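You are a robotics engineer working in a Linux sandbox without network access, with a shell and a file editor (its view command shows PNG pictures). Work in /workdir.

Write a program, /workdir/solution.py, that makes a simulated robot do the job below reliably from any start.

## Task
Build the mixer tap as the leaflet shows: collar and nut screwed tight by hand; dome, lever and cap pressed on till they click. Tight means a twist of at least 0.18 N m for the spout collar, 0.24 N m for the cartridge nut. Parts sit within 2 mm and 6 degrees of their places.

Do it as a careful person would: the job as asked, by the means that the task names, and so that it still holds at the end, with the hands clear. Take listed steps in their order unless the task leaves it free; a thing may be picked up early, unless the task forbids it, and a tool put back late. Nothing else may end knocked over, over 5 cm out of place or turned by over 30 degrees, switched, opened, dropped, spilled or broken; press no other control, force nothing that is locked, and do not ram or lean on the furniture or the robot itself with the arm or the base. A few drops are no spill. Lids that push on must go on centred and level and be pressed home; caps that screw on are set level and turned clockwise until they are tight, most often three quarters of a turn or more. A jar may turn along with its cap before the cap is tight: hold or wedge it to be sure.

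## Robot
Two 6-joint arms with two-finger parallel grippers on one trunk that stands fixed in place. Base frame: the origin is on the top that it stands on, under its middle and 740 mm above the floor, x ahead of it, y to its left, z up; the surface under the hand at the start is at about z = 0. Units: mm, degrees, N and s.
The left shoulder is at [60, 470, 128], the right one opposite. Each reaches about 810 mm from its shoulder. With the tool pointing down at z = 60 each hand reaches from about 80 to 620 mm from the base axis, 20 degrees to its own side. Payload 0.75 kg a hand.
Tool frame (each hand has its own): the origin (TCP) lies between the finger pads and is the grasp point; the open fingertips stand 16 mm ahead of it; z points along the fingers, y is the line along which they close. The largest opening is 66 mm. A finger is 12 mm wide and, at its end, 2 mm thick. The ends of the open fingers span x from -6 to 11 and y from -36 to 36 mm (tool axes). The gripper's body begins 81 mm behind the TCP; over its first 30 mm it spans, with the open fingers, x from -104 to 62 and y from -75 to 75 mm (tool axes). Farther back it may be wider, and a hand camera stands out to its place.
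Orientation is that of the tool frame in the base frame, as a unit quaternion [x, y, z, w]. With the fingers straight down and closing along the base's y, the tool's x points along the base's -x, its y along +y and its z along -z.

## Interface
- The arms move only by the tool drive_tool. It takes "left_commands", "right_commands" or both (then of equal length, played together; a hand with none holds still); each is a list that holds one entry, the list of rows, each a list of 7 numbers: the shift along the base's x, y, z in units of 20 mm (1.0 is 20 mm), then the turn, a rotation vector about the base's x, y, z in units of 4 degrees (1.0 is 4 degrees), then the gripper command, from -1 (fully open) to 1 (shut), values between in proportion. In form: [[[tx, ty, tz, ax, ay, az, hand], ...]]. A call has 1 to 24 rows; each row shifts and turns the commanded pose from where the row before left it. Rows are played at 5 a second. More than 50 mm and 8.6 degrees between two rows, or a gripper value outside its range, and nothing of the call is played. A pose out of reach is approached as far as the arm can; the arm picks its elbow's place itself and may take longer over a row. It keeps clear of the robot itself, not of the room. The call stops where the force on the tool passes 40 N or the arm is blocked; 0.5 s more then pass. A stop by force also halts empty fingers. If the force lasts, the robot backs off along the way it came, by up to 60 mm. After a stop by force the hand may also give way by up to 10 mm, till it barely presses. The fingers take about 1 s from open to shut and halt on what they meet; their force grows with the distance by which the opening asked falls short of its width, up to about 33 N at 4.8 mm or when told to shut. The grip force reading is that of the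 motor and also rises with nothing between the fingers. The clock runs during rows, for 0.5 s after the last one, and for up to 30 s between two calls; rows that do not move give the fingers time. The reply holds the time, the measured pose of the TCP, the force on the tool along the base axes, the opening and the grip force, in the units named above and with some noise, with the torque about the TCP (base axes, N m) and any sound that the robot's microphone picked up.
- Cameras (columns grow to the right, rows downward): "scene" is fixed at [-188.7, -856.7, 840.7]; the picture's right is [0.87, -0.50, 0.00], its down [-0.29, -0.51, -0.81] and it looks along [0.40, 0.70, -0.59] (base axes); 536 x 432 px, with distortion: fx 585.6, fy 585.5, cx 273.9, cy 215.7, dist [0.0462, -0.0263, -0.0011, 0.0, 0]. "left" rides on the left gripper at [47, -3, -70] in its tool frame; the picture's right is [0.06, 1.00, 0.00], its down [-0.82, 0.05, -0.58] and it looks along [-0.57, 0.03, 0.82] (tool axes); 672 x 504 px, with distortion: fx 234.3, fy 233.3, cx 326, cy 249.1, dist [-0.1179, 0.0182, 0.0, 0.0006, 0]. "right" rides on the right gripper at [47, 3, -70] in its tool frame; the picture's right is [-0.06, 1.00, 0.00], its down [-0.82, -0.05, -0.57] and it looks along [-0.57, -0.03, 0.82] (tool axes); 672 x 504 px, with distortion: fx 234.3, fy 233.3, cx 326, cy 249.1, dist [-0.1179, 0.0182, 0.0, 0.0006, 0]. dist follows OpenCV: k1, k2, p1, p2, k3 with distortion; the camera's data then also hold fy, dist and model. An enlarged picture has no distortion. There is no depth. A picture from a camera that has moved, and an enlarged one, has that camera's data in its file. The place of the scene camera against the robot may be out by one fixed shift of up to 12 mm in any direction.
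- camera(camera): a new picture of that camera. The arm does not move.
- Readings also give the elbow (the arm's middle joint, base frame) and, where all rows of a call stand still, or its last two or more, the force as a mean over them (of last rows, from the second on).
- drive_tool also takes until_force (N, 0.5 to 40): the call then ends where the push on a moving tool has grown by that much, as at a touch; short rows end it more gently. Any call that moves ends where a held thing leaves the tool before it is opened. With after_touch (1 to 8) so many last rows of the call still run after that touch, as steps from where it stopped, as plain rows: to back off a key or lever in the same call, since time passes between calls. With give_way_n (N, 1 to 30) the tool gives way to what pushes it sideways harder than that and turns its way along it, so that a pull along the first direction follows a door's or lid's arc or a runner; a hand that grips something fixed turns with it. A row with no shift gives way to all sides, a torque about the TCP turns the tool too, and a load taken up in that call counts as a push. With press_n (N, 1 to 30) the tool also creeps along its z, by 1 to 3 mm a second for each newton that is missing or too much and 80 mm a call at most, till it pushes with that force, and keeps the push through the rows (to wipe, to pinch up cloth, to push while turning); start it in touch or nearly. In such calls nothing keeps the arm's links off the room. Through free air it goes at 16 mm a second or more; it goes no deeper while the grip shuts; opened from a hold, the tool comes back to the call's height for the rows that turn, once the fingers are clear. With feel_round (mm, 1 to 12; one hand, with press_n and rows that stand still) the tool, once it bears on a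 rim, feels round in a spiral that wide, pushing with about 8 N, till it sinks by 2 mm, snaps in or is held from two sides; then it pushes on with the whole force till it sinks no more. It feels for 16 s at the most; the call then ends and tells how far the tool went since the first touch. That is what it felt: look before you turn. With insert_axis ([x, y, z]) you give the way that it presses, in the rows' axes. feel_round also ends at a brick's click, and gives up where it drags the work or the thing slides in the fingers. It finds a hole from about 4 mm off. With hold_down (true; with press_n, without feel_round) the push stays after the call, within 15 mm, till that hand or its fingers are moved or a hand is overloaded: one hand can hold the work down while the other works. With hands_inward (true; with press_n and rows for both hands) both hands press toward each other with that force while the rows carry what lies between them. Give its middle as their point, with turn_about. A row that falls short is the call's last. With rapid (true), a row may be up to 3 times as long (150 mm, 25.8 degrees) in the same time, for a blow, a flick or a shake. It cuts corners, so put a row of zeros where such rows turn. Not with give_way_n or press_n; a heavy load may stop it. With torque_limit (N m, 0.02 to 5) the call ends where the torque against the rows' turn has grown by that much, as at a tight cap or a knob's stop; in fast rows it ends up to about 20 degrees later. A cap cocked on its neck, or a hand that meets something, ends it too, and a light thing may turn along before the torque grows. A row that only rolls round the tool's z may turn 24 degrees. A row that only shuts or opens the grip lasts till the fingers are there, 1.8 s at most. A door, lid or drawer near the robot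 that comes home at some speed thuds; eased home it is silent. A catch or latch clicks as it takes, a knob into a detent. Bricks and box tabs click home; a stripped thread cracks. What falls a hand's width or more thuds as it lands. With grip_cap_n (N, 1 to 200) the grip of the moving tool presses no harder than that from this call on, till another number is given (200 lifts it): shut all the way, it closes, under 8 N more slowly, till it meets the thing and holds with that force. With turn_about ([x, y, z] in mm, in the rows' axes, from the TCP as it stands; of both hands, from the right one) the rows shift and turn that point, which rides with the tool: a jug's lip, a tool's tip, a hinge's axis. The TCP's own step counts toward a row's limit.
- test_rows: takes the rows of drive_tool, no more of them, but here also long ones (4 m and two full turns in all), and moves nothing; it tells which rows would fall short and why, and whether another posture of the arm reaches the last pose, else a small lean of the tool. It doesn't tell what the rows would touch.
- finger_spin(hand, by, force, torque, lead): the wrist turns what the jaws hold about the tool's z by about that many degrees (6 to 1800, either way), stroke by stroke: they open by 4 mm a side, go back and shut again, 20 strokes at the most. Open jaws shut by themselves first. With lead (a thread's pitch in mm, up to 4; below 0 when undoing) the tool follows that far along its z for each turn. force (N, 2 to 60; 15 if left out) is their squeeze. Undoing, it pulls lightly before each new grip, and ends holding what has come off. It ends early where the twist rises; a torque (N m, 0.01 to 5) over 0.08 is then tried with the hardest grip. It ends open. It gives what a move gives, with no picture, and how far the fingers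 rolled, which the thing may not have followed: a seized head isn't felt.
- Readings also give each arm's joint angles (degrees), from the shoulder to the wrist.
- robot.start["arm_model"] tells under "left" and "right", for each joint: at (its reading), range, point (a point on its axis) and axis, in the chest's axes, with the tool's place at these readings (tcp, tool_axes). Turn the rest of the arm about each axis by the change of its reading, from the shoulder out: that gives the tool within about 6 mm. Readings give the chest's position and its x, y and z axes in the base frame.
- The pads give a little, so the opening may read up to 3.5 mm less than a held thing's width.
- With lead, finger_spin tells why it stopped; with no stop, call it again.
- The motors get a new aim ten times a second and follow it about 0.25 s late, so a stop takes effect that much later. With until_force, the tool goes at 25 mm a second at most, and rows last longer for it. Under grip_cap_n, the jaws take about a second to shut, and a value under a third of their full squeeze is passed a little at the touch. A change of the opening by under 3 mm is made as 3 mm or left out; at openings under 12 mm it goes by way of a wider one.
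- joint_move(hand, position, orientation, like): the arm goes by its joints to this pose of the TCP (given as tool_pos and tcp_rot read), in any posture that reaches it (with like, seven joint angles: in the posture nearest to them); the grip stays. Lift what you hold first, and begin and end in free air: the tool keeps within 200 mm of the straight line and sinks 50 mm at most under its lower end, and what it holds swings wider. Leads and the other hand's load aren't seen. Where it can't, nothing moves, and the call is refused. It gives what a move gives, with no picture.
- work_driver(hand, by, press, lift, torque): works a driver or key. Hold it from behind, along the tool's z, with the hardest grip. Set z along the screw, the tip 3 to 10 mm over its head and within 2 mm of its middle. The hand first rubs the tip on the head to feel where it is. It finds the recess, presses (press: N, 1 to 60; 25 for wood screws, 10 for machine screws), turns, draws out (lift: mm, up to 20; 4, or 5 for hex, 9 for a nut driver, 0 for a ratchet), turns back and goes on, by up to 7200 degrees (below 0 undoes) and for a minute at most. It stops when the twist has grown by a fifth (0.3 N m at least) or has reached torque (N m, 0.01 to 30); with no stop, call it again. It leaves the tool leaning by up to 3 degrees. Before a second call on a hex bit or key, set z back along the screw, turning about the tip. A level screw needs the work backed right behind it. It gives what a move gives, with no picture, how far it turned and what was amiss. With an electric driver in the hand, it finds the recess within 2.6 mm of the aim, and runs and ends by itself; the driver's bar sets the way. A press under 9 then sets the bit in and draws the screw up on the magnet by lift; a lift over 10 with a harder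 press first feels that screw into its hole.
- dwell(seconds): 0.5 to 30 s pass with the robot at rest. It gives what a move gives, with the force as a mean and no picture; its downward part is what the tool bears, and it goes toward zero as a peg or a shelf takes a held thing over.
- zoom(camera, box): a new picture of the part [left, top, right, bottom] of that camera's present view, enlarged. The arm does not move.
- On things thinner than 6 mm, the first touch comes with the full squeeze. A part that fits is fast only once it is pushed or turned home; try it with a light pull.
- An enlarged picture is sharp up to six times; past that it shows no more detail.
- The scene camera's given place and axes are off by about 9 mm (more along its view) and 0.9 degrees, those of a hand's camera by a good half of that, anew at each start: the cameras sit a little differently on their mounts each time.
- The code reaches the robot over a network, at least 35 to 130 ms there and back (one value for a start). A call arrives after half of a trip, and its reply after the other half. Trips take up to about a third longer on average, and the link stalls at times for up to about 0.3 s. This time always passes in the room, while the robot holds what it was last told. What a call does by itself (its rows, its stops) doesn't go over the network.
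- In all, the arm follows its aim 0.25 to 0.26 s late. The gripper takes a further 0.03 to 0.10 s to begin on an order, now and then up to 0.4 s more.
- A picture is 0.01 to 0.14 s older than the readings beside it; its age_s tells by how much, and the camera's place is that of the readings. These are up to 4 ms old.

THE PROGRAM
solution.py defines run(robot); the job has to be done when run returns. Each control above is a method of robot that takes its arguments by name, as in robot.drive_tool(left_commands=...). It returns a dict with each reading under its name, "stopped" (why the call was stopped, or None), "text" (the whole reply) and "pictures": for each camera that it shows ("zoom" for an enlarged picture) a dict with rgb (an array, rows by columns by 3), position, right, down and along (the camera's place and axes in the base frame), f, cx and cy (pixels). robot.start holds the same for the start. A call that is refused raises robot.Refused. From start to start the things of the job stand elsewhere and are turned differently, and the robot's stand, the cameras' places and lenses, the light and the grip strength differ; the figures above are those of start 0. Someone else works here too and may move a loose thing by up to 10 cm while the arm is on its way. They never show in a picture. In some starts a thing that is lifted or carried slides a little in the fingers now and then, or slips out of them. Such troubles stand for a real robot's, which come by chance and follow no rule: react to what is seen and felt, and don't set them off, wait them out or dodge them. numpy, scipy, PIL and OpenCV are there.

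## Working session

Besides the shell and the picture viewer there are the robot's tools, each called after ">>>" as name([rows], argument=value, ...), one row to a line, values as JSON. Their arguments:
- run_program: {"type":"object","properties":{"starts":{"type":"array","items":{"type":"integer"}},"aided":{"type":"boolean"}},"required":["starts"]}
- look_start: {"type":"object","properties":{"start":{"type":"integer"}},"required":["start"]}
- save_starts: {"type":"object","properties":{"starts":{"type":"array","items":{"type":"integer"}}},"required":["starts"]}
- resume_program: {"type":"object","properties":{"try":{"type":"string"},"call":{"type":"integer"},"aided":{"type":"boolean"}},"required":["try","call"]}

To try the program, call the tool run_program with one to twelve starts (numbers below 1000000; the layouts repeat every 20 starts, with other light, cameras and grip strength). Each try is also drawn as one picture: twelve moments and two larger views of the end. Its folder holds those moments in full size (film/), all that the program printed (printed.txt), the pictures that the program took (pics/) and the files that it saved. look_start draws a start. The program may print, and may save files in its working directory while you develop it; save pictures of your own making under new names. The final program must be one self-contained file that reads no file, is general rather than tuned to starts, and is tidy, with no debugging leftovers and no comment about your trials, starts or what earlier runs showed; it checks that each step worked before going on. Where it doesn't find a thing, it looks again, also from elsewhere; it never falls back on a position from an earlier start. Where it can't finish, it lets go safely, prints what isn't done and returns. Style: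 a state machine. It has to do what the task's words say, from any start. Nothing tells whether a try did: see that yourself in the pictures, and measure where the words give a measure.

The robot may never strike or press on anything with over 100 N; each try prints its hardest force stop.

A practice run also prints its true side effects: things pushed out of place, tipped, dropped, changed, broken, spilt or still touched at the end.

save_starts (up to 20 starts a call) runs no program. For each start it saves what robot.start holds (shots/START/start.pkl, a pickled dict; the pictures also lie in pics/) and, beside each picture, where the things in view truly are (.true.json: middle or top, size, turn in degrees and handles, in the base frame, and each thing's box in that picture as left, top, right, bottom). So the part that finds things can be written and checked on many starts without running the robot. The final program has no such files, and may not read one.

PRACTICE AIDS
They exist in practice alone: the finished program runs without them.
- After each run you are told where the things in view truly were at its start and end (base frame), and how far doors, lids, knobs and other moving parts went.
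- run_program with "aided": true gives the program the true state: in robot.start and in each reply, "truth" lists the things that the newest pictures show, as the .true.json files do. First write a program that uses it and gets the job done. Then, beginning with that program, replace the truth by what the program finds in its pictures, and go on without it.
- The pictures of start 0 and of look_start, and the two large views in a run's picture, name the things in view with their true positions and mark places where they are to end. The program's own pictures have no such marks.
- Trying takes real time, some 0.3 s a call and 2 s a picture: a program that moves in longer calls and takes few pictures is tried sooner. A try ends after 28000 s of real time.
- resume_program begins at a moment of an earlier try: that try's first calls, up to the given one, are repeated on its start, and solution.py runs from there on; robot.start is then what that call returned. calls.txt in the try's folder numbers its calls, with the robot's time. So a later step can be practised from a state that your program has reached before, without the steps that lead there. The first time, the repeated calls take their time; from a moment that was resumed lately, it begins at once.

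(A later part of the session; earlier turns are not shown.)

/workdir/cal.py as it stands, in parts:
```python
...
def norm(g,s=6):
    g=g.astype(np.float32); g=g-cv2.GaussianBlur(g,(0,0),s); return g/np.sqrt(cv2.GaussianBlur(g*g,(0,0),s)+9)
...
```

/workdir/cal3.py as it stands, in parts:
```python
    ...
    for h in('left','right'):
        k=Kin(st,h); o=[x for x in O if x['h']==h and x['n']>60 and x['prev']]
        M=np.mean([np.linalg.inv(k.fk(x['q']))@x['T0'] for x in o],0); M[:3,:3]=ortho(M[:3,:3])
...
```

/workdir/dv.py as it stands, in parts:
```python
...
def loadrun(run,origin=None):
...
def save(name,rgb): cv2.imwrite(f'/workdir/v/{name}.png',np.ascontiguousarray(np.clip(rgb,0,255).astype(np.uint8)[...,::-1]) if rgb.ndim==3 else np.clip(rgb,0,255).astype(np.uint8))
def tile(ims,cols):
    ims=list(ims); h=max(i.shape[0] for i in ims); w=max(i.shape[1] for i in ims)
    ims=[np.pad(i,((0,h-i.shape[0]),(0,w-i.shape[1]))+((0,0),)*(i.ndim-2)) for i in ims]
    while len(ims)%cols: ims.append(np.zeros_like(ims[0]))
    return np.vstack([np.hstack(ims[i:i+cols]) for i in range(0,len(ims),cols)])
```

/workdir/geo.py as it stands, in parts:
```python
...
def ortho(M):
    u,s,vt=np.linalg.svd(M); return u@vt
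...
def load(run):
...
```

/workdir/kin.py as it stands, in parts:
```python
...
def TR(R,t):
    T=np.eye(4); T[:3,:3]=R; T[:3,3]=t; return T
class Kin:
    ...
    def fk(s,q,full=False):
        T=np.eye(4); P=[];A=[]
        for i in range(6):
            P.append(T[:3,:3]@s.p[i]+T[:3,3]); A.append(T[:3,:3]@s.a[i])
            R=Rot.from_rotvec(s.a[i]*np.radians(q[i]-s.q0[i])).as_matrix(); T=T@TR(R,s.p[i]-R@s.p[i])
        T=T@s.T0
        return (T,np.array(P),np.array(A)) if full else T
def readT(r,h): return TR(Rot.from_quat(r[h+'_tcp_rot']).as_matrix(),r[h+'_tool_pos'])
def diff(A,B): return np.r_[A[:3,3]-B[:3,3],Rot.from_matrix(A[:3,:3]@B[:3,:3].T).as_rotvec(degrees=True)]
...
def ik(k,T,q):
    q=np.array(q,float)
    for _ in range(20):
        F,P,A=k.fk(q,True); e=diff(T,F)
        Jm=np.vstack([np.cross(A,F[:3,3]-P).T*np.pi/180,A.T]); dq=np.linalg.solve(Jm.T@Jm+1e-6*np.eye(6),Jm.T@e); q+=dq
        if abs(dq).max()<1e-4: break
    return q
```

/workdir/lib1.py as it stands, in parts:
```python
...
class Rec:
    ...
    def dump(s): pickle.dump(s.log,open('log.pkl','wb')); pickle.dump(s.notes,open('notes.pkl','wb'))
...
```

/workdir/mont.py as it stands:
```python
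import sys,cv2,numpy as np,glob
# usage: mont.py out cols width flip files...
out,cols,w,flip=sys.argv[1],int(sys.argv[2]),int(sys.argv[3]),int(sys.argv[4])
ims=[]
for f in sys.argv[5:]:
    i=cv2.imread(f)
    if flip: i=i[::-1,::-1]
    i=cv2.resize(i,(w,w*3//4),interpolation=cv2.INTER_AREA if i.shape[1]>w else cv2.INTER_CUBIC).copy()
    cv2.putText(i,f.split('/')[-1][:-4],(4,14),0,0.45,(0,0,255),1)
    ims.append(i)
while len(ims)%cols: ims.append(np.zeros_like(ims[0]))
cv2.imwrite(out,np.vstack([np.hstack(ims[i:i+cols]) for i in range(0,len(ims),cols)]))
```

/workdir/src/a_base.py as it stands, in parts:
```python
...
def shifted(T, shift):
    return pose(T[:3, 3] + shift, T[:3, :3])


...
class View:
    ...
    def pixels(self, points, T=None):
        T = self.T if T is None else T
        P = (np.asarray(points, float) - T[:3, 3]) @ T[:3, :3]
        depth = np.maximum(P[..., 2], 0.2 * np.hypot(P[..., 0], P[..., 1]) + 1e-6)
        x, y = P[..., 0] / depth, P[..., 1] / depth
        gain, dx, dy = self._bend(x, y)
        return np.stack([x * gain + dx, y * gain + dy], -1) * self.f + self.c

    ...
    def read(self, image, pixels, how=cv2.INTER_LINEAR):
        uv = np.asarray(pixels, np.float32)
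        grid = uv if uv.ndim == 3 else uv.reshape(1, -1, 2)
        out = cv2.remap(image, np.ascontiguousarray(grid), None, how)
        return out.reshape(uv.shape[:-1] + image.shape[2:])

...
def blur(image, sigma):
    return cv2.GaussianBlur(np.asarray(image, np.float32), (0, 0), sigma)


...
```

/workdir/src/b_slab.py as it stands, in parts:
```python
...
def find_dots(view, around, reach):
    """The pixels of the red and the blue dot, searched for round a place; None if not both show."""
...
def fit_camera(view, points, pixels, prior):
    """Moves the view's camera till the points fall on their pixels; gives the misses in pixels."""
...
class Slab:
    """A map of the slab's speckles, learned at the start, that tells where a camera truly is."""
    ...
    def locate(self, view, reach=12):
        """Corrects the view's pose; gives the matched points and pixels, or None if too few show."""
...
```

View /workdir/v/a.png

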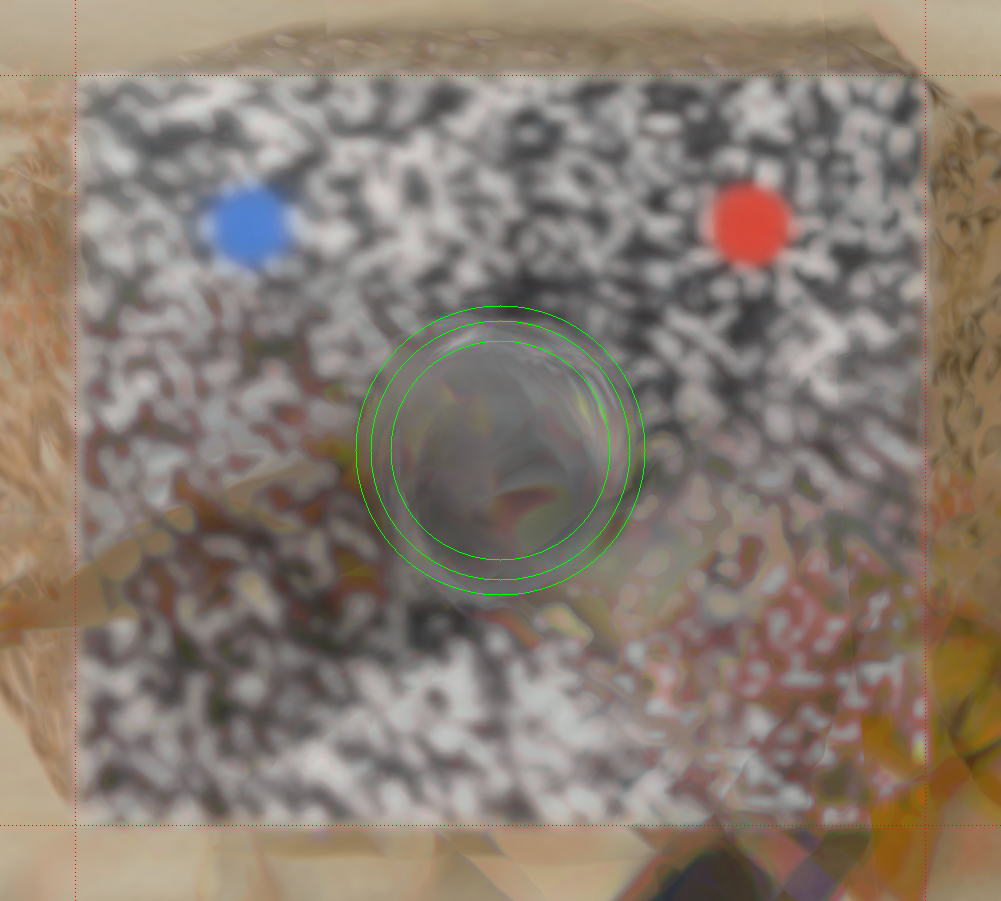

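```bash
cd /workdir && cat > t3.py <<'EOF'
from dv import *
s=Slab(); s.image,s.known=pickle.load(open('slab1.pkl','rb'))
J=[0,1,3,4,5,6]
for run in ('008_start1','008_start5'):
    log,V,o=loadrun(run); out=[]
    for h in ('right','left'):
        W=[v for v in V if v.cam==h][1:33]
        mx=np.max([v.grey for v in W],0)
        free=(cv2.erode((blur(mx,1)>130).astype(np.uint8),np.ones((5,5))))
        for v in W:
            v.free=free; t=time.time()
            m=None
            d=find_dots(v,DOTS.mean(0),130)
            if d is not None:
                fit_camera(v,DOTS,d,[0.02,0.02,0.02,0.05,0.05,0.05]); m=s.locate(v,24)
            if m is None: v.T=v.T0.copy(); m=s.locate(v,60)
            if m is not None:
                e=np.linalg.norm(v.pixels(m[0])-m[1],axis=1)
                out.append(dict(h=h,n=len(e),err=np.median(e),T=shifted(v.T,o),T0=shifted(v.T0,o),read=v.reading,i=v.i,m=m,prev=[np.array(r[h+'_joint angles'])[J] for _,_,r in log[:v.i] if 'time_s' in r]))
    print(run,len(out),np.median([x['err'] for x in out]),np.median([x['n'] for x in out]))
    pickle.dump((log[0][2],out),open(f'cal_{run}.pkl','wb'))
EOF
python t3.py; sed -i "s/for run in (.*/for run in ('008_start1','008_start5'):/; s/x\['n'\]>60/x['n']>40/" cal3.py; python cal3.py
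```

```text
008_start1 64 0.039633155192483026 141.0
008_start5 64 0.04382033999219316 142.5Traceback (most recent call last):
  File "/workdir/cal3.py", line 12, in <module>
    M=np.mean([np.linalg.inv(k.fk(x['q']))@x['T0'] for x in o],0); M[:3,:3]=ortho(M[:3,:3])
                                  ~^^^^^
KeyError: 'q'
```

```bash
cd /workdir && cat > cal4.py <<'EOF'
from kin import *
np.set_printoptions(precision=2,suppress=True,linewidth=200)
def torque(k,q):
    F,P,A=k.fk(q,True); tau=np.zeros(6)
    for m,c,n in ((0.8,(P[1]+P[2])/2,2),(0.9,(P[2]+P[4])/2,3),(0.9,F[:3,3]-120*F[:3,2],6)):
        for j in range(n): tau[j]+=np.cross(c-P[j],[0,0,-9.81*m])@A[j]/1000
    return tau
from scipy.spatial.transform import Rotation as Rot
import sys
for run in ('008_start1','008_start5'):
    st,O=pickle.load(open(f'cal_{run}.pkl','rb'))
    for h in('left','right'):
        k=Kin(st,h); o=[x for x in O if x['h']==h and x['n']>40 and x['prev']]
        for x in o: x['q']=np.array(x['read'][h+'_joint angles'])[J]
        M=np.mean([np.linalg.inv(k.fk(x['q']))@x['T0'] for x in o],0); M[:3,:3]=ortho(M[:3,:3])
        for x in o:
            x['q2']=ik(k,x['T0']@np.linalg.inv(M),x['q']); x['tau']=torque(k,x['q2'])
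            s=np.zeros(6); q=x['prev'][0].copy()
            for p in x['prev'][1:]:
                s=np.clip(s+(p-q)/0.3,-1,1); q=p
            x['s']=s
        qm=np.mean([x['q2'] for x in o],0)
        for name,w in (('off',(0,0,0,0,0)),('sag',(1,0,0,0,0)),('sag+back',(1,1,0,0,0)),('sag+gain',(1,0,1,0,0)),('sag+base',(1,0,0,1,0)),('sag+tanh',(1,0,0,0,1)),('all',(1,1,1,1,1))):
            def res(p,pr=True):
                E=TR(Rot.from_rotvec(np.radians(p[9:12])).as_matrix(),p[6:9]); B=TR(Rot.from_rotvec(w[3]*np.radians(p[33:36])).as_matrix(),w[3]*p[30:33])
                r=np.array([diff(B@k.fk(x['q2']+p[:6]+w[0]*p[12:18]*x['tau']+w[1]*p[18:24]*x['s']+w[2]*p[24:30]*(x['q2']-qm)/57+w[4]*p[36:42]*np.tanh(x['tau']/0.1))@M@E,x['T'])*[1,1,1,3,3,3] for x in o])
                return np.r_[r.ravel(),p*0.03] if pr else r/[1,1,1,3,3,3]
            p=least_squares(res,np.zeros(42)).x; r=res(p,False)
            print(run,h,len(o),name,'rms',r.std(0))
            if name in('sag','all'): print('     off',p[:6],'mount',p[6:12],'sag',p[12:18],*(['\n     back',p[18:24],'gain',p[24:30],'base',p[30:36],'tanh',p[36:]] if w[1] else []))
EOF
python cal4.py
```

```text
008_start1 left 32 off rms [0.37 0.47 0.28 0.07 0.09 0.07]
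008_start1 left 32 sag rms [0.34 0.44 0.27 0.09 0.08 0.05]
     off [ 0.78 -0.09  0.72 -1.8  -1.08  0.5 ] mount [-2.74 -1.22 10.8   0.55 -1.12  1.45] sag [-0.    0.   -0.13 -0.35 -0.25 -1.06]
008_start1 left 32 sag+back rms [0.33 0.44 0.27 0.09 0.08 0.05]
008_start1 left 32 sag+gain rms [0.34 0.38 0.24 0.07 0.09 0.04]
008_start1 left 32 sag+base rms [0.17 0.22 0.24 0.04 0.04 0.02]
008_start1 left 32 sag+tanh rms [0.34 0.44 0.26 0.08 0.08 0.05]
008_start1 left 32 all rms [0.18 0.19 0.21 0.04 0.03 0.03]
     off [ 0.78 -0.34  0.48 -1.86 -1.21  0.03] mount [-1.92 -1.89 11.54  0.36 -1.12  1.17] sag [-0.    0.09 -0.16 -0.2   0.26 -0.04] 
     back [-0.01  0.   -0.   -0.01 -0.01  0.  ] gain [ 0.1  -0.51  0.08 -0.07  0.15 -0.  ] base [-0.3  -1.4   0.71  0.17  0.07  0.29] tanh [ 0.   -0.34  0.48 -0.   -0.   -0.36]
008_start1 right 32 off rms [0.45 0.49 0.83 0.04 0.05 0.03]
008_start1 right 32 sag rms [0.47 0.53 0.45 0.05 0.09 0.04]
     off [-1.08 -0.71  2.59  3.56 -0.97  0.47] mount [  0.9   -2.64 -10.71  -0.06   0.04  -0.32] sag [-0.    0.03 -0.53  0.27  0.5   0.03]
008_start1 right 32 sag+back rms [0.48 0.46 0.4  0.06 0.09 0.04]
008_start1 right 32 sag+gain rms [0.33 0.38 0.32 0.07 0.1  0.06]
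008_start1 right 32 sag+base rms [0.22 0.18 0.18 0.03 0.04 0.03]
008_start1 right 32 sag+tanh rms [0.47 0.53 0.45 0.05 0.09 0.04]
008_start1 right 32 all rms [0.2  0.17 0.18 0.03 0.04 0.03]
     off [-0.71  0.    0.01  3.48 -0.83  0.39] mount [ 0.66 -2.02 -9.59  0.08 -0.06 -0.21] sag [-0.   -0.01 -0.05 -0.06  0.25 -0.2 ] 
     back [ 0.01  0.   -0.    0.01 -0.01  0.02] gain [ 0.    0.04  0.03 -0.11  0.04 -0.05] base [ 0.27 -1.88  0.36  0.13 -0.04 -0.34] tanh [-0.    0.    0.01 -0.03 -0.03 -2.02]
008_start5 left 32 off rms [0.53 1.02 0.98 0.1  0.12 0.04]
008_start5 left 32 sag rms [0.46 1.08 0.59 0.12 0.12 0.06]
     off [ 0.54 -1.01  2.2  -0.24 -2.29  5.79] mount [-9.83  4.89 -0.42  0.3  -1.23  2.12] sag [-0.    0.06 -0.38  0.2   0.16  2.16]
008_start5 left 32 sag+back rms [0.5  1.03 0.57 0.13 0.12 0.07]
008_start5 left 32 sag+gain rms [0.56 0.84 0.48 0.14 0.13 0.08]
008_start5 left 32 sag+base rms [0.22 0.27 0.24 0.05 0.05 0.03]
008_start5 left 32 sag+tanh rms [0.47 1.06 0.6  0.11 0.1  0.05]
008_start5 left 32 all rms [0.21 0.25 0.23 0.05 0.05 0.03]
     off [ 0.91 -0.2   0.3  -0.47 -2.35  4.79] mount [-7.94  4.91  1.05  0.34 -1.12  1.49] sag [-0.    0.04 -0.09  0.3  -0.    0.24] 
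     back [ 0.01 -0.01 -0.02  0.01 -0.    0.  ] gain [ 0.05 -0.18  0.03  0.06 -0.04  0.02] base [-0.48 -2.36  3.35 -0.16  0.1   0.91] tanh [ 0.   -0.2   0.3  -0.02  0.04  2.59]
008_start5 right 32 off rms [0.49 0.41 0.38 0.07 0.07 0.03]
008_start5 right 32 sag rms [0.48 0.41 0.37 0.06 0.08 0.03]
     off [-0.74 -0.19  0.22  1.99  0.24 -4.06] mount [ -5.19  -0.79 -13.32   0.14  -0.13   0.18] sag [-0.    0.   -0.07  0.04 -0.1  -0.03]
008_start5 right 32 sag+back rms [0.49 0.41 0.34 0.07 0.08 0.03]
008_start5 right 32 sag+gain rms [0.4  0.4  0.28 0.06 0.08 0.05]
008_start5 right 32 sag+base rms [0.25 0.22 0.22 0.04 0.05 0.03]
008_start5 right 32 sag+tanh rms [0.48 0.41 0.37 0.06 0.08 0.03]
008_start5 right 32 all rms [0.23 0.21 0.22 0.04 0.05 0.03]
     off [-0.64  0.11 -0.49  2.02  0.35 -3.78] mount [ -4.78  -0.09 -12.31   0.3   -0.16   0.1 ] sag [ 0.   -0.01  0.17  0.05 -0.24  0.1 ] 
     back [-0.    0.   -0.   -0.    0.    0.01] gain [ 0.1   0.19  0.06 -0.05 -0.07 -0.03] base [ 0.38 -2.27  0.05  0.19 -0.27  0.1 ] tanh [ 0.    0.11 -0.49 -0.06 -0.02  0.98]
```

```bash
cd /workdir
cat > t4.py <<'EOF'
from dv import *
ims=[]
for run in ('008_start1','008_start5'):
    log,V,o=loadrun(run)
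    for h in ('right','left'):
        W=[v for v in V if v.cam==h][1:33]
        md=np.median([v.rgb for v in W],0)
        mx=np.max([v.rgb for v in W],0)
        im=(np.clip(md/255,0,1)**0.5*255)[::-1,::-1][40:320,90:590]
        ims.append(cv2.resize(im,None,fx=2,fy=2,interpolation=cv2.INTER_CUBIC))
save('a',tile(ims,2))
EOF
python t4.py
```

```text
(no output)
```

View /workdir/v/a.png

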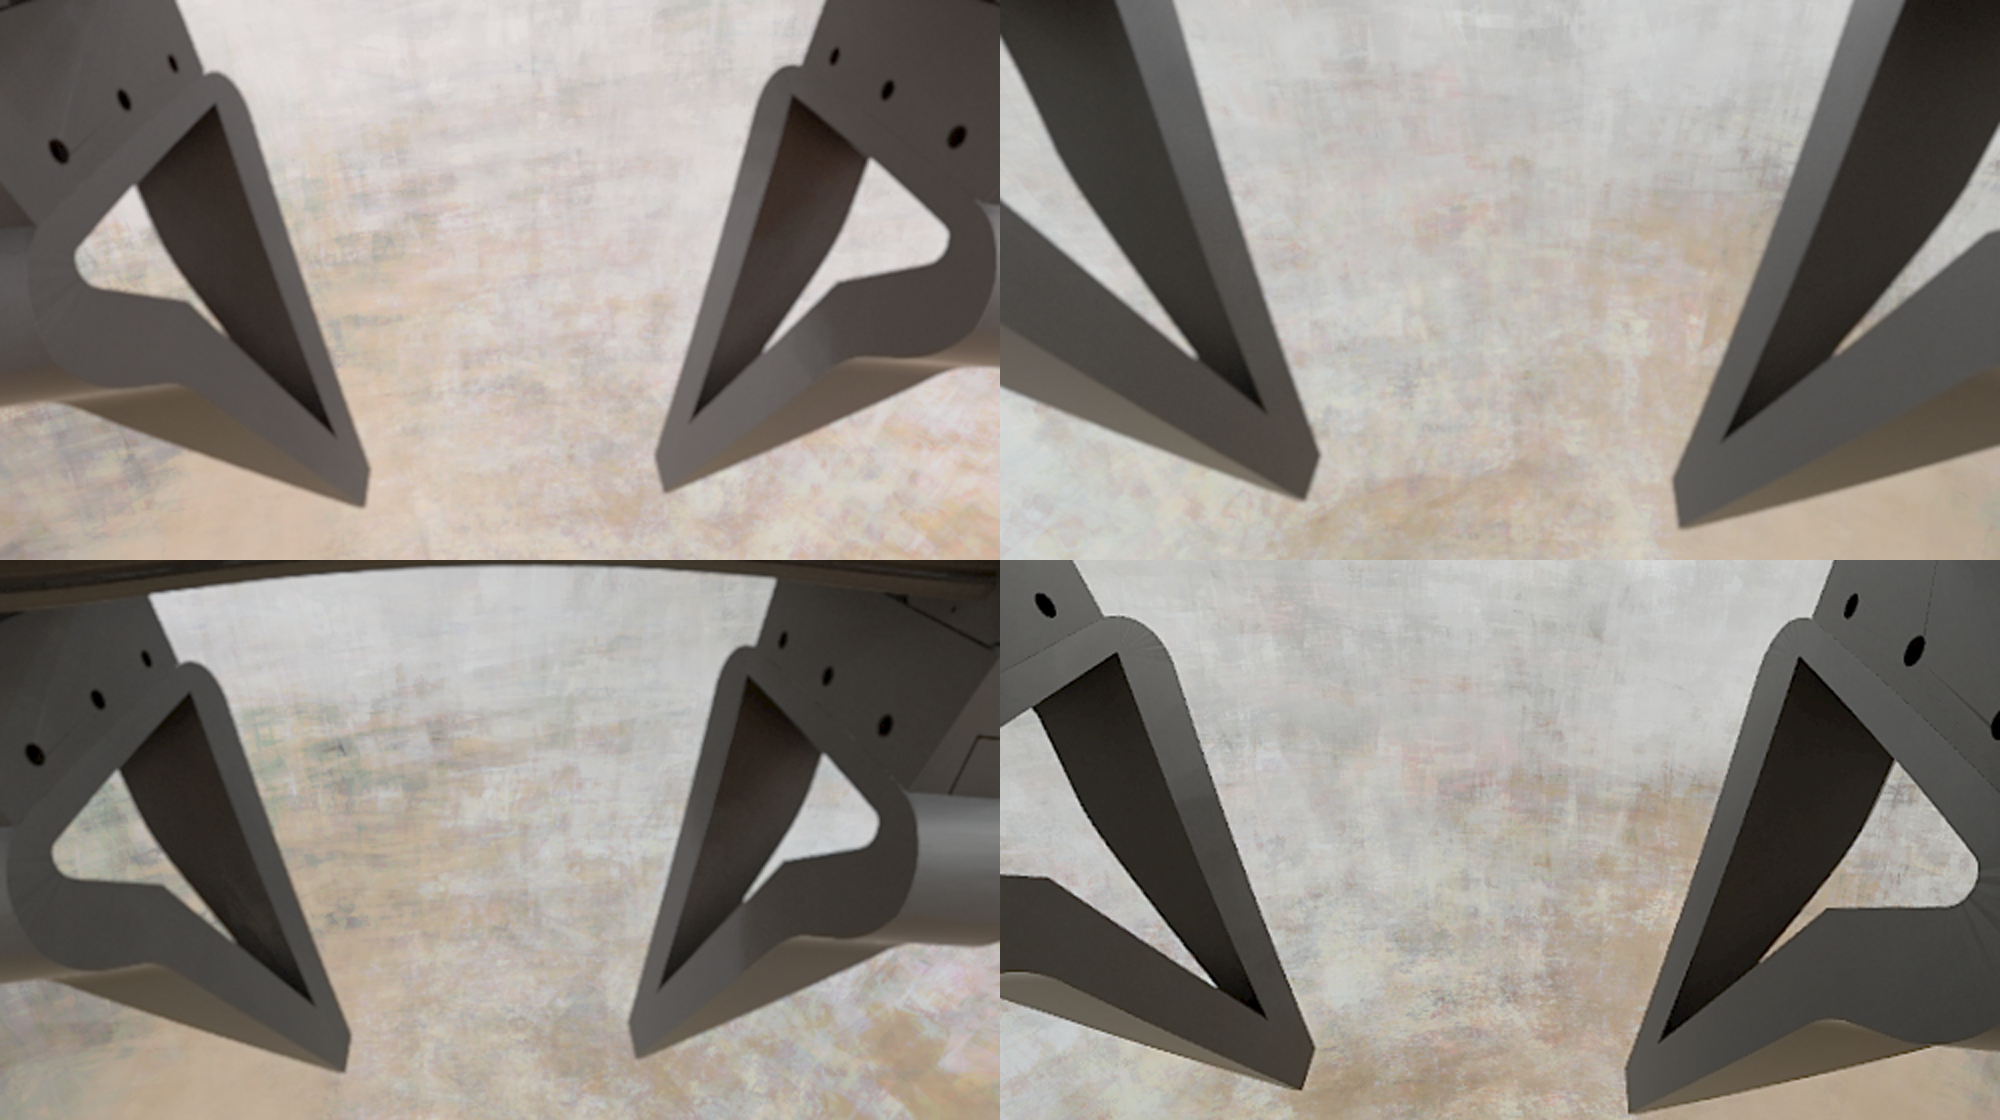

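```bash
cd /workdir && ls runs/004_start0/pics/*zoom.png runs/007_start0/pics/*zoom.png | wc -l && python mont.py v/a.png 5 400 1 runs/004_start0/pics/*zoom.png runs/007_start0/pics/*zoom.png
```

```text
23
```

View /workdir/v/a.png

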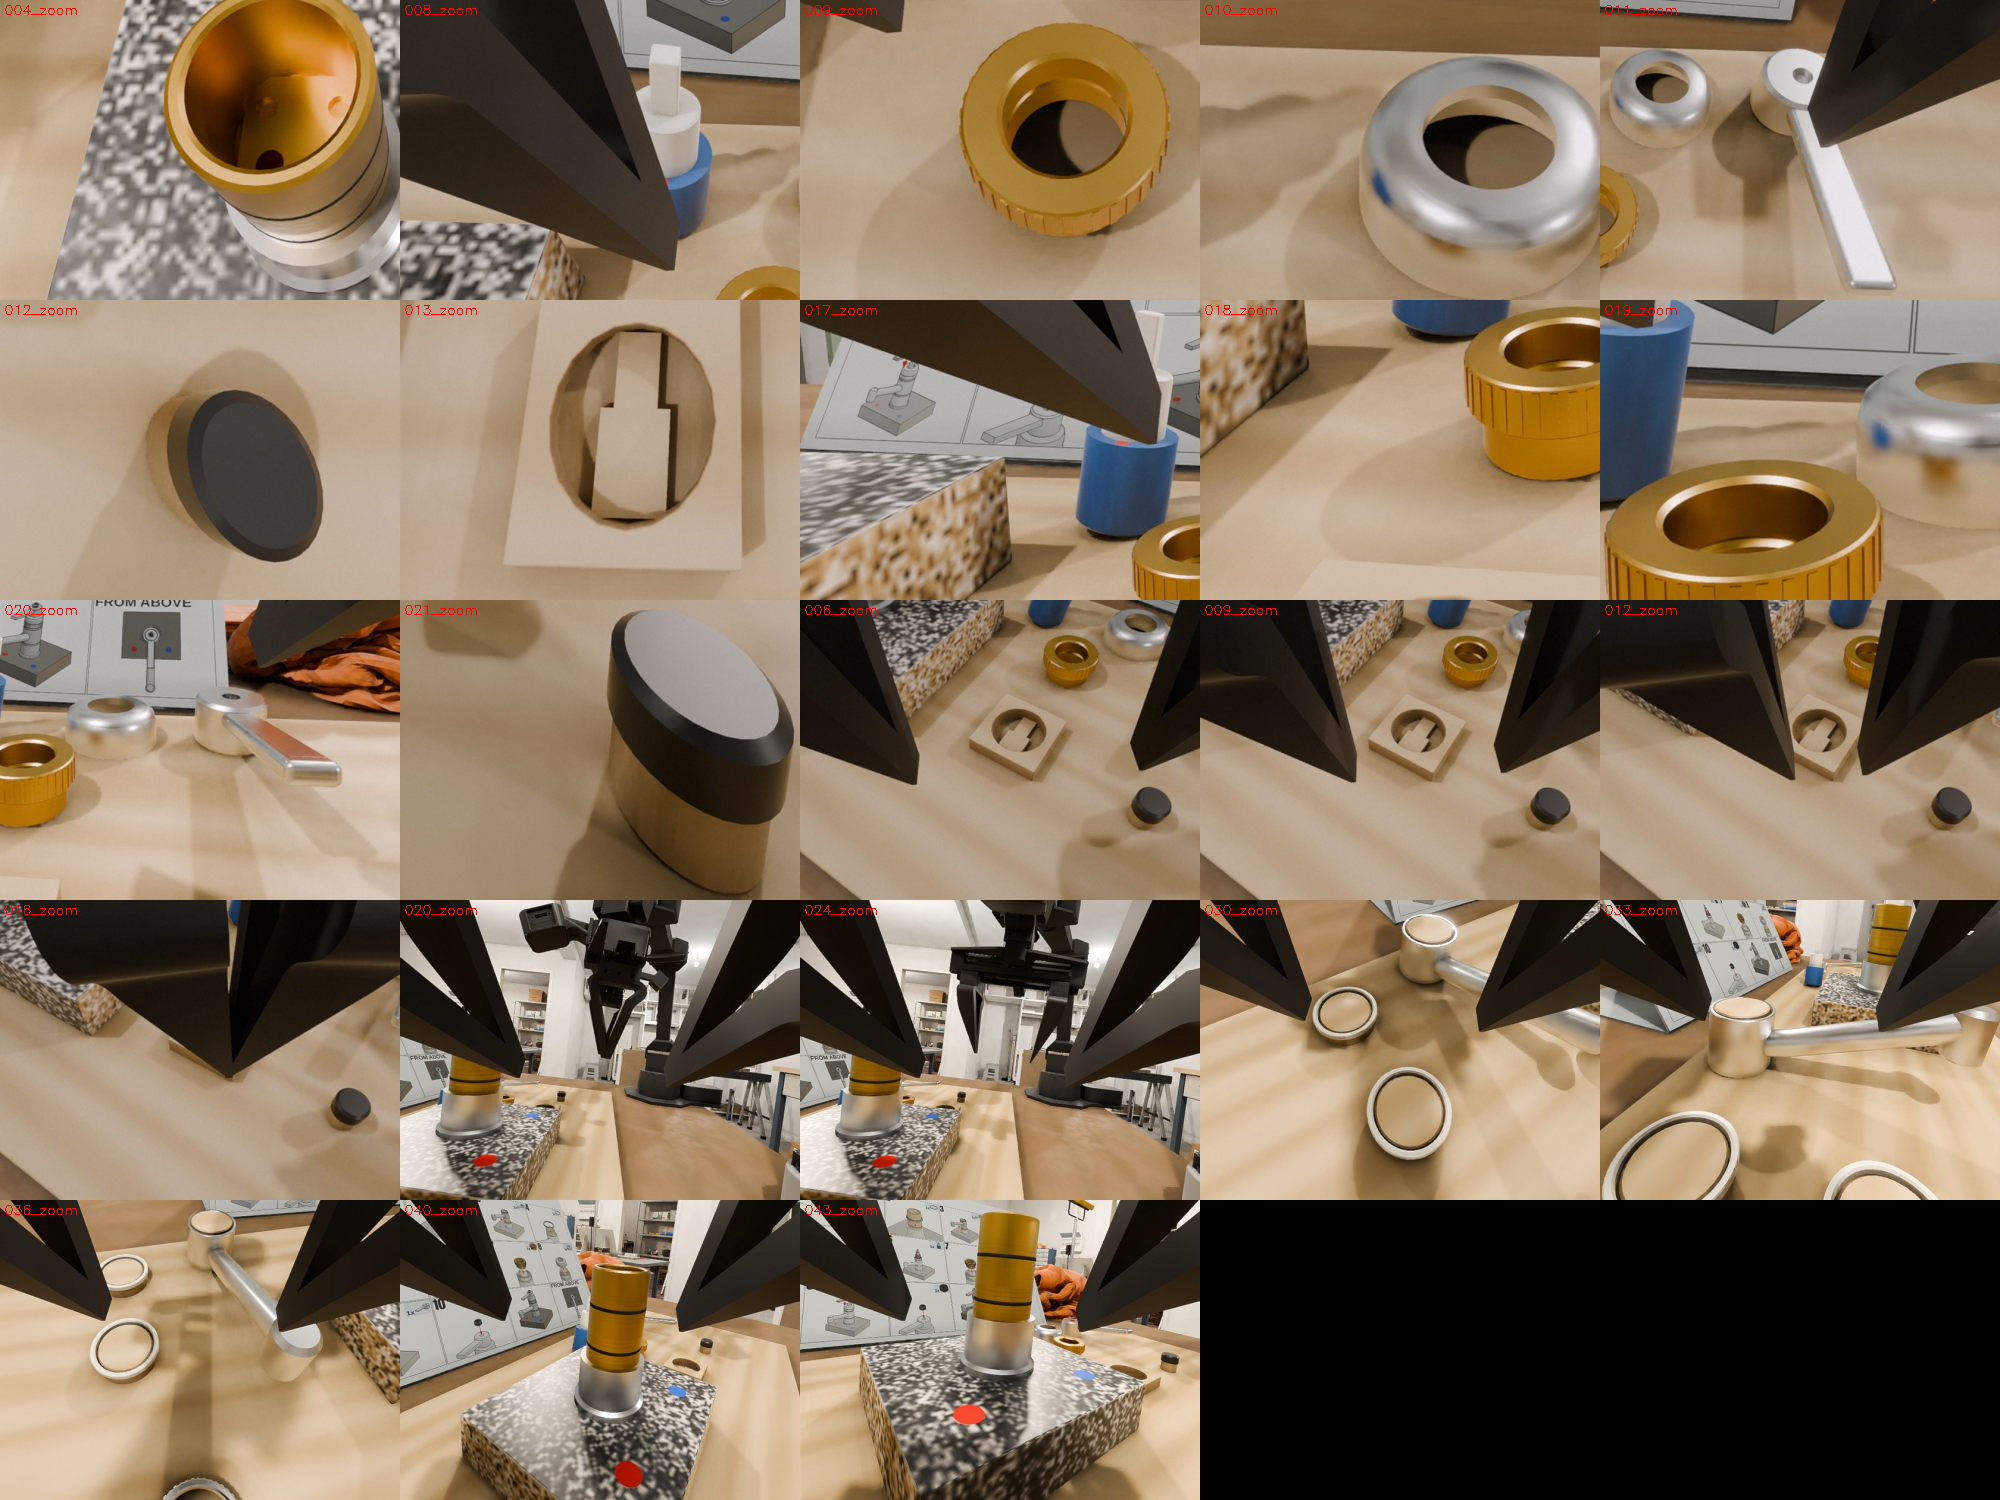

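```bash
cd /workdir && cat > dyn5.py <<'EOF'
from kin import *
np.set_printoptions(precision=2,suppress=True,linewidth=200)
exec(open('cal4.py').read().split('from scipy')[0])
for run in ('008_start1','008_start5'):
    log=pickle.load(open(f'runs/{run}/log.pkl','rb')); notes=pickle.load(open(f'runs/{run}/notes.pkl','rb'))
    st=log[0][2]
    for h in ('left','right'):
        k=Kin(st,h); T0=readT(st,h); N=[n for n in notes if n[1]==h]
        D=[]
        for a,n in enumerate(N):
            i=n[0]
            if i+1<len(log) and log[i+1][0]=='dwell':
                r=log[i+1][2]; q=np.array(r[h+'_joint angles'])[J]; q1=np.array(log[i][2][h+'_joint angles'])[J]
                row=np.array(log[i][1][h+'_commands'][0][-1])
                Tp=TR(Rot.from_rotvec(-row[3:6]*4,degrees=True).as_matrix()@n[3],n[2]-row[:3]*20)
                Tc=TR(n[3],n[2]); dq=ik(k,Tc,q)-ik(k,Tp,q)
                D.append((Tc,q,dq,torque(k,q),q-q1))
        Rfix=T0[:3,:3].T@np.diag([-1,1,-1.])
        def lag(p): return np.array([ik(k,TR(d[0][:3,:3]@Rfix,d[0][:3,3]+p),d[1])-d[1] for d in D])
        L=lag(np.array([-2,-1.5 if h=='left' else 1.5,7]))
        dq=np.array([d[2] for d in D]); tau=np.array([d[3] for d in D])
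        print(run,h,'creep during dwell',np.abs([d[4] for d in D]).mean(0))
        for j in range(6):
            m=abs(dq[:,j])>0.4; A=np.c_[np.ones(m.sum()),tau[m,j],np.sign(dq[m,j])]
            c=np.linalg.lstsq(A,L[m,j],rcond=1e-6)[0]; print('  J',j+1,m.sum(),'const,tau,band',c,'rms',(L[m,j]-A@c).std().round(2),'tau range',tau[:,j].min().round(2),tau[:,j].max().round(2))
print(st['arm_model']['left'])
EOF
python dyn5.py
```

```text
008_start1 left creep during dwell [0.03 0.09 0.16 0.14 0.15 0.07]
  J 1 27 const,tau,band [0.48 0.   0.  ] rms 0.24 tau range 0.0 0.0
  J 2 28 const,tau,band [-0.22 -0.05  0.48] rms 0.34 tau range 2.21 8.83
  J 3 31 const,tau,band [ 0.08 -0.32  0.25] rms 0.47 tau range 3.73 4.36
  J 4 28 const,tau,band [-0.28  0.57  0.08] rms 0.35 tau range -0.48 0.37
  J 5 29 const,tau,band [0.35 1.07 0.32] rms 0.48 tau range -0.09 0.51
  J 6 30 const,tau,band [  0.89 463.78   0.12] rms 0.46 tau range -0.0 0.0
008_start1 right creep during dwell [0.02 0.09 0.2  0.14 0.16 0.03]
  J 1 29 const,tau,band [0.82 0.   0.16] rms 0.29 tau range 0.0 0.0
  J 2 27 const,tau,band [-0.05 -0.09  0.44] rms 0.49 tau range 1.85 8.77
  J 3 27 const,tau,band [ 1.94 -0.55  0.16] rms 0.69 tau range 3.91 4.37
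  J 4 29 const,tau,band [-0.76 -0.94  0.17] rms 0.44 tau range -0.48 0.34
  J 5 31 const,tau,band [-1.13  2.8   0.35] rms 0.74 tau range -0.03 0.37
  J 6 32 const,tau,band [   1.25 -136.14    0.39] rms 0.65 tau range -0.0 -0.0
008_start5 left creep during dwell [0.02 0.09 0.18 0.13 0.12 0.05]
  J 1 24 const,tau,band [0.51 0.   0.02] rms 0.23 tau range 0.0 0.0
  J 2 29 const,tau,band [ 0.56 -0.18  0.54] rms 0.41 tau range 2.96 8.94
  J 3 31 const,tau,band [-1.61  0.2   0.24] rms 0.47 tau range 3.77 4.4
  J 4 30 const,tau,band [-0.33 -0.49  0.08] rms 0.27 tau range -0.45 0.38
  J 5 28 const,tau,band [-0.01  0.13  0.29] rms 0.42 tau range -0.05 0.5
  J 6 31 const,tau,band [   0.69 -639.61    0.15] rms 0.41 tau range -0.0 0.0
008_start5 right creep during dwell [0.03 0.08 0.15 0.13 0.13 0.09]
  J 1 29 const,tau,band [ 0.86  0.   -0.01] rms 0.35 tau range 0.0 0.0
  J 2 29 const,tau,band [-0.43 -0.1   0.38] rms 0.41 tau range 1.42 8.34
  J 3 27 const,tau,band [ 6.66 -1.69  0.33] rms 0.65 tau range 3.81 4.33
  J 4 28 const,tau,band [-0.75 -1.57 -0.02] rms 0.39 tau range -0.49 0.24
  J 5 31 const,tau,band [-0.89  2.86  0.51] rms 0.57 tau range -0.13 0.39
  J 6 31 const,tau,band [  1.38 752.11   0.14] rms 0.65 tau range -0.0 0.0
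{'at': [60.78, 20.81, 0.0, 50.11, 0.03, 110.04, 60.43], 'range': [[-175.0, 175.0], [-104.0, 70.0], [0.0, 0.0], [2.0, 178.0], [-175.0, 175.0], [-105.0, 126.0], [-175.0, 175.0]], 'point': [[60.0, 470.0, -48.0], [60.0, 470.0, 0.0], [60.0, 470.0, 0.0], [139.2, 328.4, 259.3], [231.4, 163.4, 324.7], [277.6, 81.0, 357.4], [276.7, 82.5, 252.7]], 'axis': [[0.0, 0.0, -1.0], [0.8728, 0.4881, 0.0], [0.0, 0.0, 0.0], [0.8728, 0.4881, 0.0], [-0.4613, 0.8248, -0.3269], [0.8729, 0.4879, -0.0005], [0.0087, -0.0144, 0.9999]], 'slides': [False, False, False, False, False, False, False], 'tcp': [275.9, 83.8, 157.7], 'tool_axes': [[-1.0, 0.0055, 0.0079], [0.0056, 0.9999, 0.0143], [-0.0079, 0.0144, -0.9999]]}
```

```bash
cd /workdir && cat dyn4.py; cat > dyn6.py <<'EOF'
exec(open('dyn5.py').read().split('for run in')[0].replace("split('from scipy')[0])","split('from scipy')[0])"))
for run in ('008_start1','008_start5'):
    log=pickle.load(open(f'runs/{run}/log.pkl','rb')); notes=pickle.load(open(f'runs/{run}/notes.pkl','rb'))
    st=log[0][2]
    for h in ('left','right'):
        k=Kin(st,h); T0=readT(st,h); N=[n for n in notes if n[1]==h]
        D=[]
        for a,n in enumerate(N):
            i=n[0]
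            if i+1<len(log) and log[i+1][0]=='dwell':
                r=log[i+1][2]; q=np.array(r[h+'_joint angles'])[J]; q1=np.array(log[i][2][h+'_joint angles'])[J]
                row=np.array(log[i][1][h+'_commands'][0][-1])
                Tp=TR(Rot.from_rotvec(-row[3:6]*4,degrees=True).as_matrix()@n[3],n[2]-row[:3]*20)
                Tc=TR(n[3],n[2]); dq=ik(k,Tc,q)-ik(k,Tp,q)
                D.append((Tc,q,dq,torque(k,q),q-q1))
        dq=np.array([d[2] for d in D]); tau=np.array([d[3] for d in D])
        def lag(p): return np.array([ik(k,TR(d[0][:3,:3]@Rot.from_rotvec(p[3:],degrees=True).as_matrix(),d[0][:3,3]+p[:3]),d[1])-d[1] for d in D])
        L0=lag(np.zeros(6)); S=[lag(e)-L0 for e in np.eye(6)]
        def res(p):
            L=L0+np.tensordot(p[:6],S,1)
            return (L-p[6:12]*np.tanh(dq/0.3)-p[12:18]*tau)
        p=least_squares(lambda p:np.r_[res(p).ravel(),p*0.01],np.zeros(18),loss='soft_l1',f_scale=0.2).x
        print(run,h,'init',p[:6],'band',p[6:12],'sag',p[12:],'rms',res(p).std(0), 'start err',diff(T0,TR(np.diag([-1,1,-1.]),T0[:3,3]))[3:])
        if run[-1]=='1' and h=='right': print(np.c_[res(p),dq])
EOF
python dyn6.py
```

```text
from kin import *
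from dyn import grav
np.set_printoptions(precision=2,suppress=True,linewidth=190)
for run in ('006_start0','006_start3'):
  log=pickle.load(open(f'runs/{run}/log.pkl','rb')); N=pickle.load(open(f'runs/{run}/notes.pkl','rb'))
  for hh in ('left','right'):
    k=Kin(log[0][2],hh); T0=readT(log[0][2],hh); prev=np.array(log[0][2][hh+'_joint angles'])[J]; D=[]
    for i,h,p,R in N:
        if h!=hh: continue
        q=np.array(log[i][2][h+'_joint angles'])[J]
        if i>160:
            F,P,A=k.fk(q,True); Jm=np.vstack([np.cross(A,F[:3,3]-P).T*np.pi/180,A.T])
            D.append((q,np.sign(q-prev)*(abs(q-prev)>3),p,R,F,np.linalg.inv(Jm),grav(k,q)))
        prev=q
    def res(x,full=False):
        E=np.array([Ji@diff(F,TR(R@Rot.from_rotvec(np.radians(x[3:6])).as_matrix(),p+x[:3])) for q,s,p,R,F,Ji,g in D]); S=np.array([d[1] for d in D]); G=np.array([d[6] for d in D])
        r=(E-x[6:12]-S*x[12:18]-G*x[18:24])*abs(S)
        return r if full else np.r_[r.ravel(),x*0.02]
    x=least_squares(res,np.zeros(24),loss='soft_l1',f_scale=0.2).x
    print(run,hh,'dp',x[:3],'dR',x[3:6],'nominal dR',Rot.from_matrix(T0[:3,:3].T@np.diag([-1,1,-1])).as_rotvec(degrees=True),'\n   c',x[6:12],'w',x[12:18],'g',x[18:],'rms',res(x,1).std(0))
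008_start1 left init [-1.79  0.45  5.31  0.83 -0.95 -0.1 ] band [0.07 0.59 0.22 0.06 0.18 0.23] sag [-0.   -0.17 -0.06 -1.13 -0.8   0.4 ] rms [0.2  0.31 0.31 0.22 0.23 0.31] start err [ 0.57  0.46 -0.34]
008_start1 right init [-0.47 -1.13  8.55 -1.39 -0.59 -0.11] band [0.16 0.45 0.24 0.11 0.13 0.17] sag [-0.   -0.12 -0.11 -0.78 -0.4   0.12] rms [0.27 0.39 0.39 0.26 0.32 0.41] start err [-0.8   0.46  0.23]
[[ -0.05   0.07  -0.07   0.01   0.37  -0.28  -6.2    2.78  -4.08   4.73   6.76 -11.51]
 [ -0.13  -0.73   0.35   0.29  -0.12  -0.03   5.52   0.83   1.45  -7.93   3.64  15.04]
 [ -0.27  -0.38   0.15   0.3    0.34  -0.52  -4.56   3.18  -1.9    8.68   2.64 -16.52]
 [  0.14   0.36  -0.37  -0.03   0.2    0.08   0.75   0.93  -3.76   0.14   7.19  -1.39]
 [ -0.29  -0.72   0.68  -0.03  -0.79  -0.13   4.17   2.73  -1.    -6.25   3.91  13.98]
 [ -0.03  -0.09   0.49   0.2   -0.08  -0.55  -2.1    6.86  -9.84   1.99   8.06  -5.97]
 [ -0.12   0.38  -0.18   0.3   -0.15  -0.1    4.51   1.15  -3.09  -4.85   5.93   6.62]
 [ -0.22   0.5   -0.69   0.24   0.41  -0.33   2.88   1.03   2.48  -3.28  -2.2    7.86]
 [ -0.16  -0.4   -0.15   0.18   0.01  -0.07  -3.97   0.1   -1.13   1.52   0.95  -6.38]
 [ -0.01  -0.22   0.25  -0.18  -0.11  -0.24   0.45   1.9   -0.32   1.93   2.18  -6.98]
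 [  0.11   0.26   0.07   0.07   0.1   -0.15  -0.89   6.3   -7.47   3.38   2.4   -1.6 ]
 [ -0.19  -0.36   0.58   0.15  -0.14  -0.06   4.04  -1.96  -0.35  -7.51   2.11  11.99]
 [  0.25   0.12  -0.08   0.01   0.45   0.35   1.63   2.42   0.2    0.91   0.31  -0.56]
 [  0.09  -0.12   0.69  -0.08  -0.54   0.39   2.36   1.16  -2.68  -4.11   1.1    8.82]
 [  0.18  -0.09   0.5   -0.09  -0.33  -0.05  -1.97   3.73  -5.58   1.1    5.2   -8.34]
 [  0.16  -0.33   0.41  -0.45  -0.03   0.65   3.44  -2.07   4.4   -5.62  -2.72  10.18]
 [ -0.1    0.3    0.34   0.43  -0.06  -0.5   -6.39  -2.34   0.71   6.33   2.74  -5.98]
 [  0.09   0.46  -0.4   -0.11   0.18   0.14  -0.59   7.04  -8.85   0.22   5.44  -1.59]
 [ -0.16  -0.14   0.14   0.07   0.12  -0.16   3.64   0.98  -3.42  -6.32   5.31   6.47]
 [ -0.06   0.12  -0.09   0.06   0.34   0.01  -0.54   2.65   0.12   6.02  -3.33  -5.69]
 [  0.11  -0.78   0.01   0.06  -0.33   0.01   1.41   0.26  -1.41  -5.85   3.68   6.37]
 [ -0.65   0.35  -0.29   0.58   0.02  -0.95   0.03  -5.76   4.5   -1.24  -2.     3.77]
 [  0.01  -0.08  -0.2   -0.18   0.24   0.15   1.89   4.2   -4.67   1.55   2.69  -1.69]
 [  0.32   0.83  -0.98  -0.06   0.6   -0.01   0.12   4.06  -6.9   -3.3    3.97   7.14]
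 [  0.18  -0.13  -0.05  -0.15   0.07   0.04  -0.64  -1.25   2.35   0.24   1.9   -8.18]
 [  0.28   0.13   0.27  -0.32  -0.6    0.23   0.13  -2.25   4.26   8.33  -6.78  -5.34]
 [  0.38   0.11  -0.3   -0.05   0.45   0.02   0.61   6.56  -9.39  -1.79   8.14   5.75]
 [  0.28   0.54  -0.56  -0.19  -0.01   0.16  -1.19   3.13  -4.73   0.5    6.02  -7.05]
 [  0.29   0.46  -0.09  -0.63   0.18   1.23   6.77  -0.38   1.81 -15.3    6.12  22.74]
 [  0.6   -0.15   0.21  -0.49  -0.25   0.4   -0.68   4.65  -5.77  -1.18   6.82  -4.59]
 [  0.26  -0.2   -0.23   0.02  -0.08   0.17  -2.1   -0.15   0.35   3.97  -2.55  -3.77]
 [  0.72  -0.45  -0.14  -0.37  -0.29   0.88   4.26   0.12  -1.06  -1.65   3.04   7.76]]
008_start5 left init [ 0.02  1.49  6.77  0.94 -0.47 -0.15] band [0.06 0.56 0.26 0.1  0.17 0.16] sag [-0.   -0.13 -0.13 -0.07 -0.41 -0.04] rms [0.19 0.33 0.44 0.2  0.25 0.31] start err [ 0.8   0.46 -0.34]
008_start5 right init [ 0.04 -0.62  6.97 -1.24 -0.56 -0.02] band [0.08 0.43 0.39 0.17 0.26 0.09] sag [-0.   -0.14 -0.11 -0.42  0.37  1.24] rms [0.32 0.35 0.48 0.22 0.36 0.41] start err [-0.69  0.57  0.34]
```

```bash
cd /workdir && python mont.py v/a.png 2 900 1 runs/007_start0/pics/020_zoom.png runs/007_start0/pics/024_zoom.png; python - <<'EOF'
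import json,glob,collections
c=collections.Counter()
for s in range(20):
    names={}
    for f in glob.glob(f'shots/{s}/pics/*.true.json'):
        d=json.load(open(f)); d=d if isinstance(d,list) else d.get('things',d)
        for t in d: names[t['name']]=t
    c.update(names.keys())
print(c)
EOF
```

```text
Counter({'slide ring': 20, 'tap spout': 20, 'tap cartridge': 20, 'spout collar': 20, 'cartridge nut': 20, 'dome cover': 20, 'tap lever': 20, 'lever cap': 20, 'tap body': 20, 'tap parts board': 20, 'mixer tap leaflet': 20})
```

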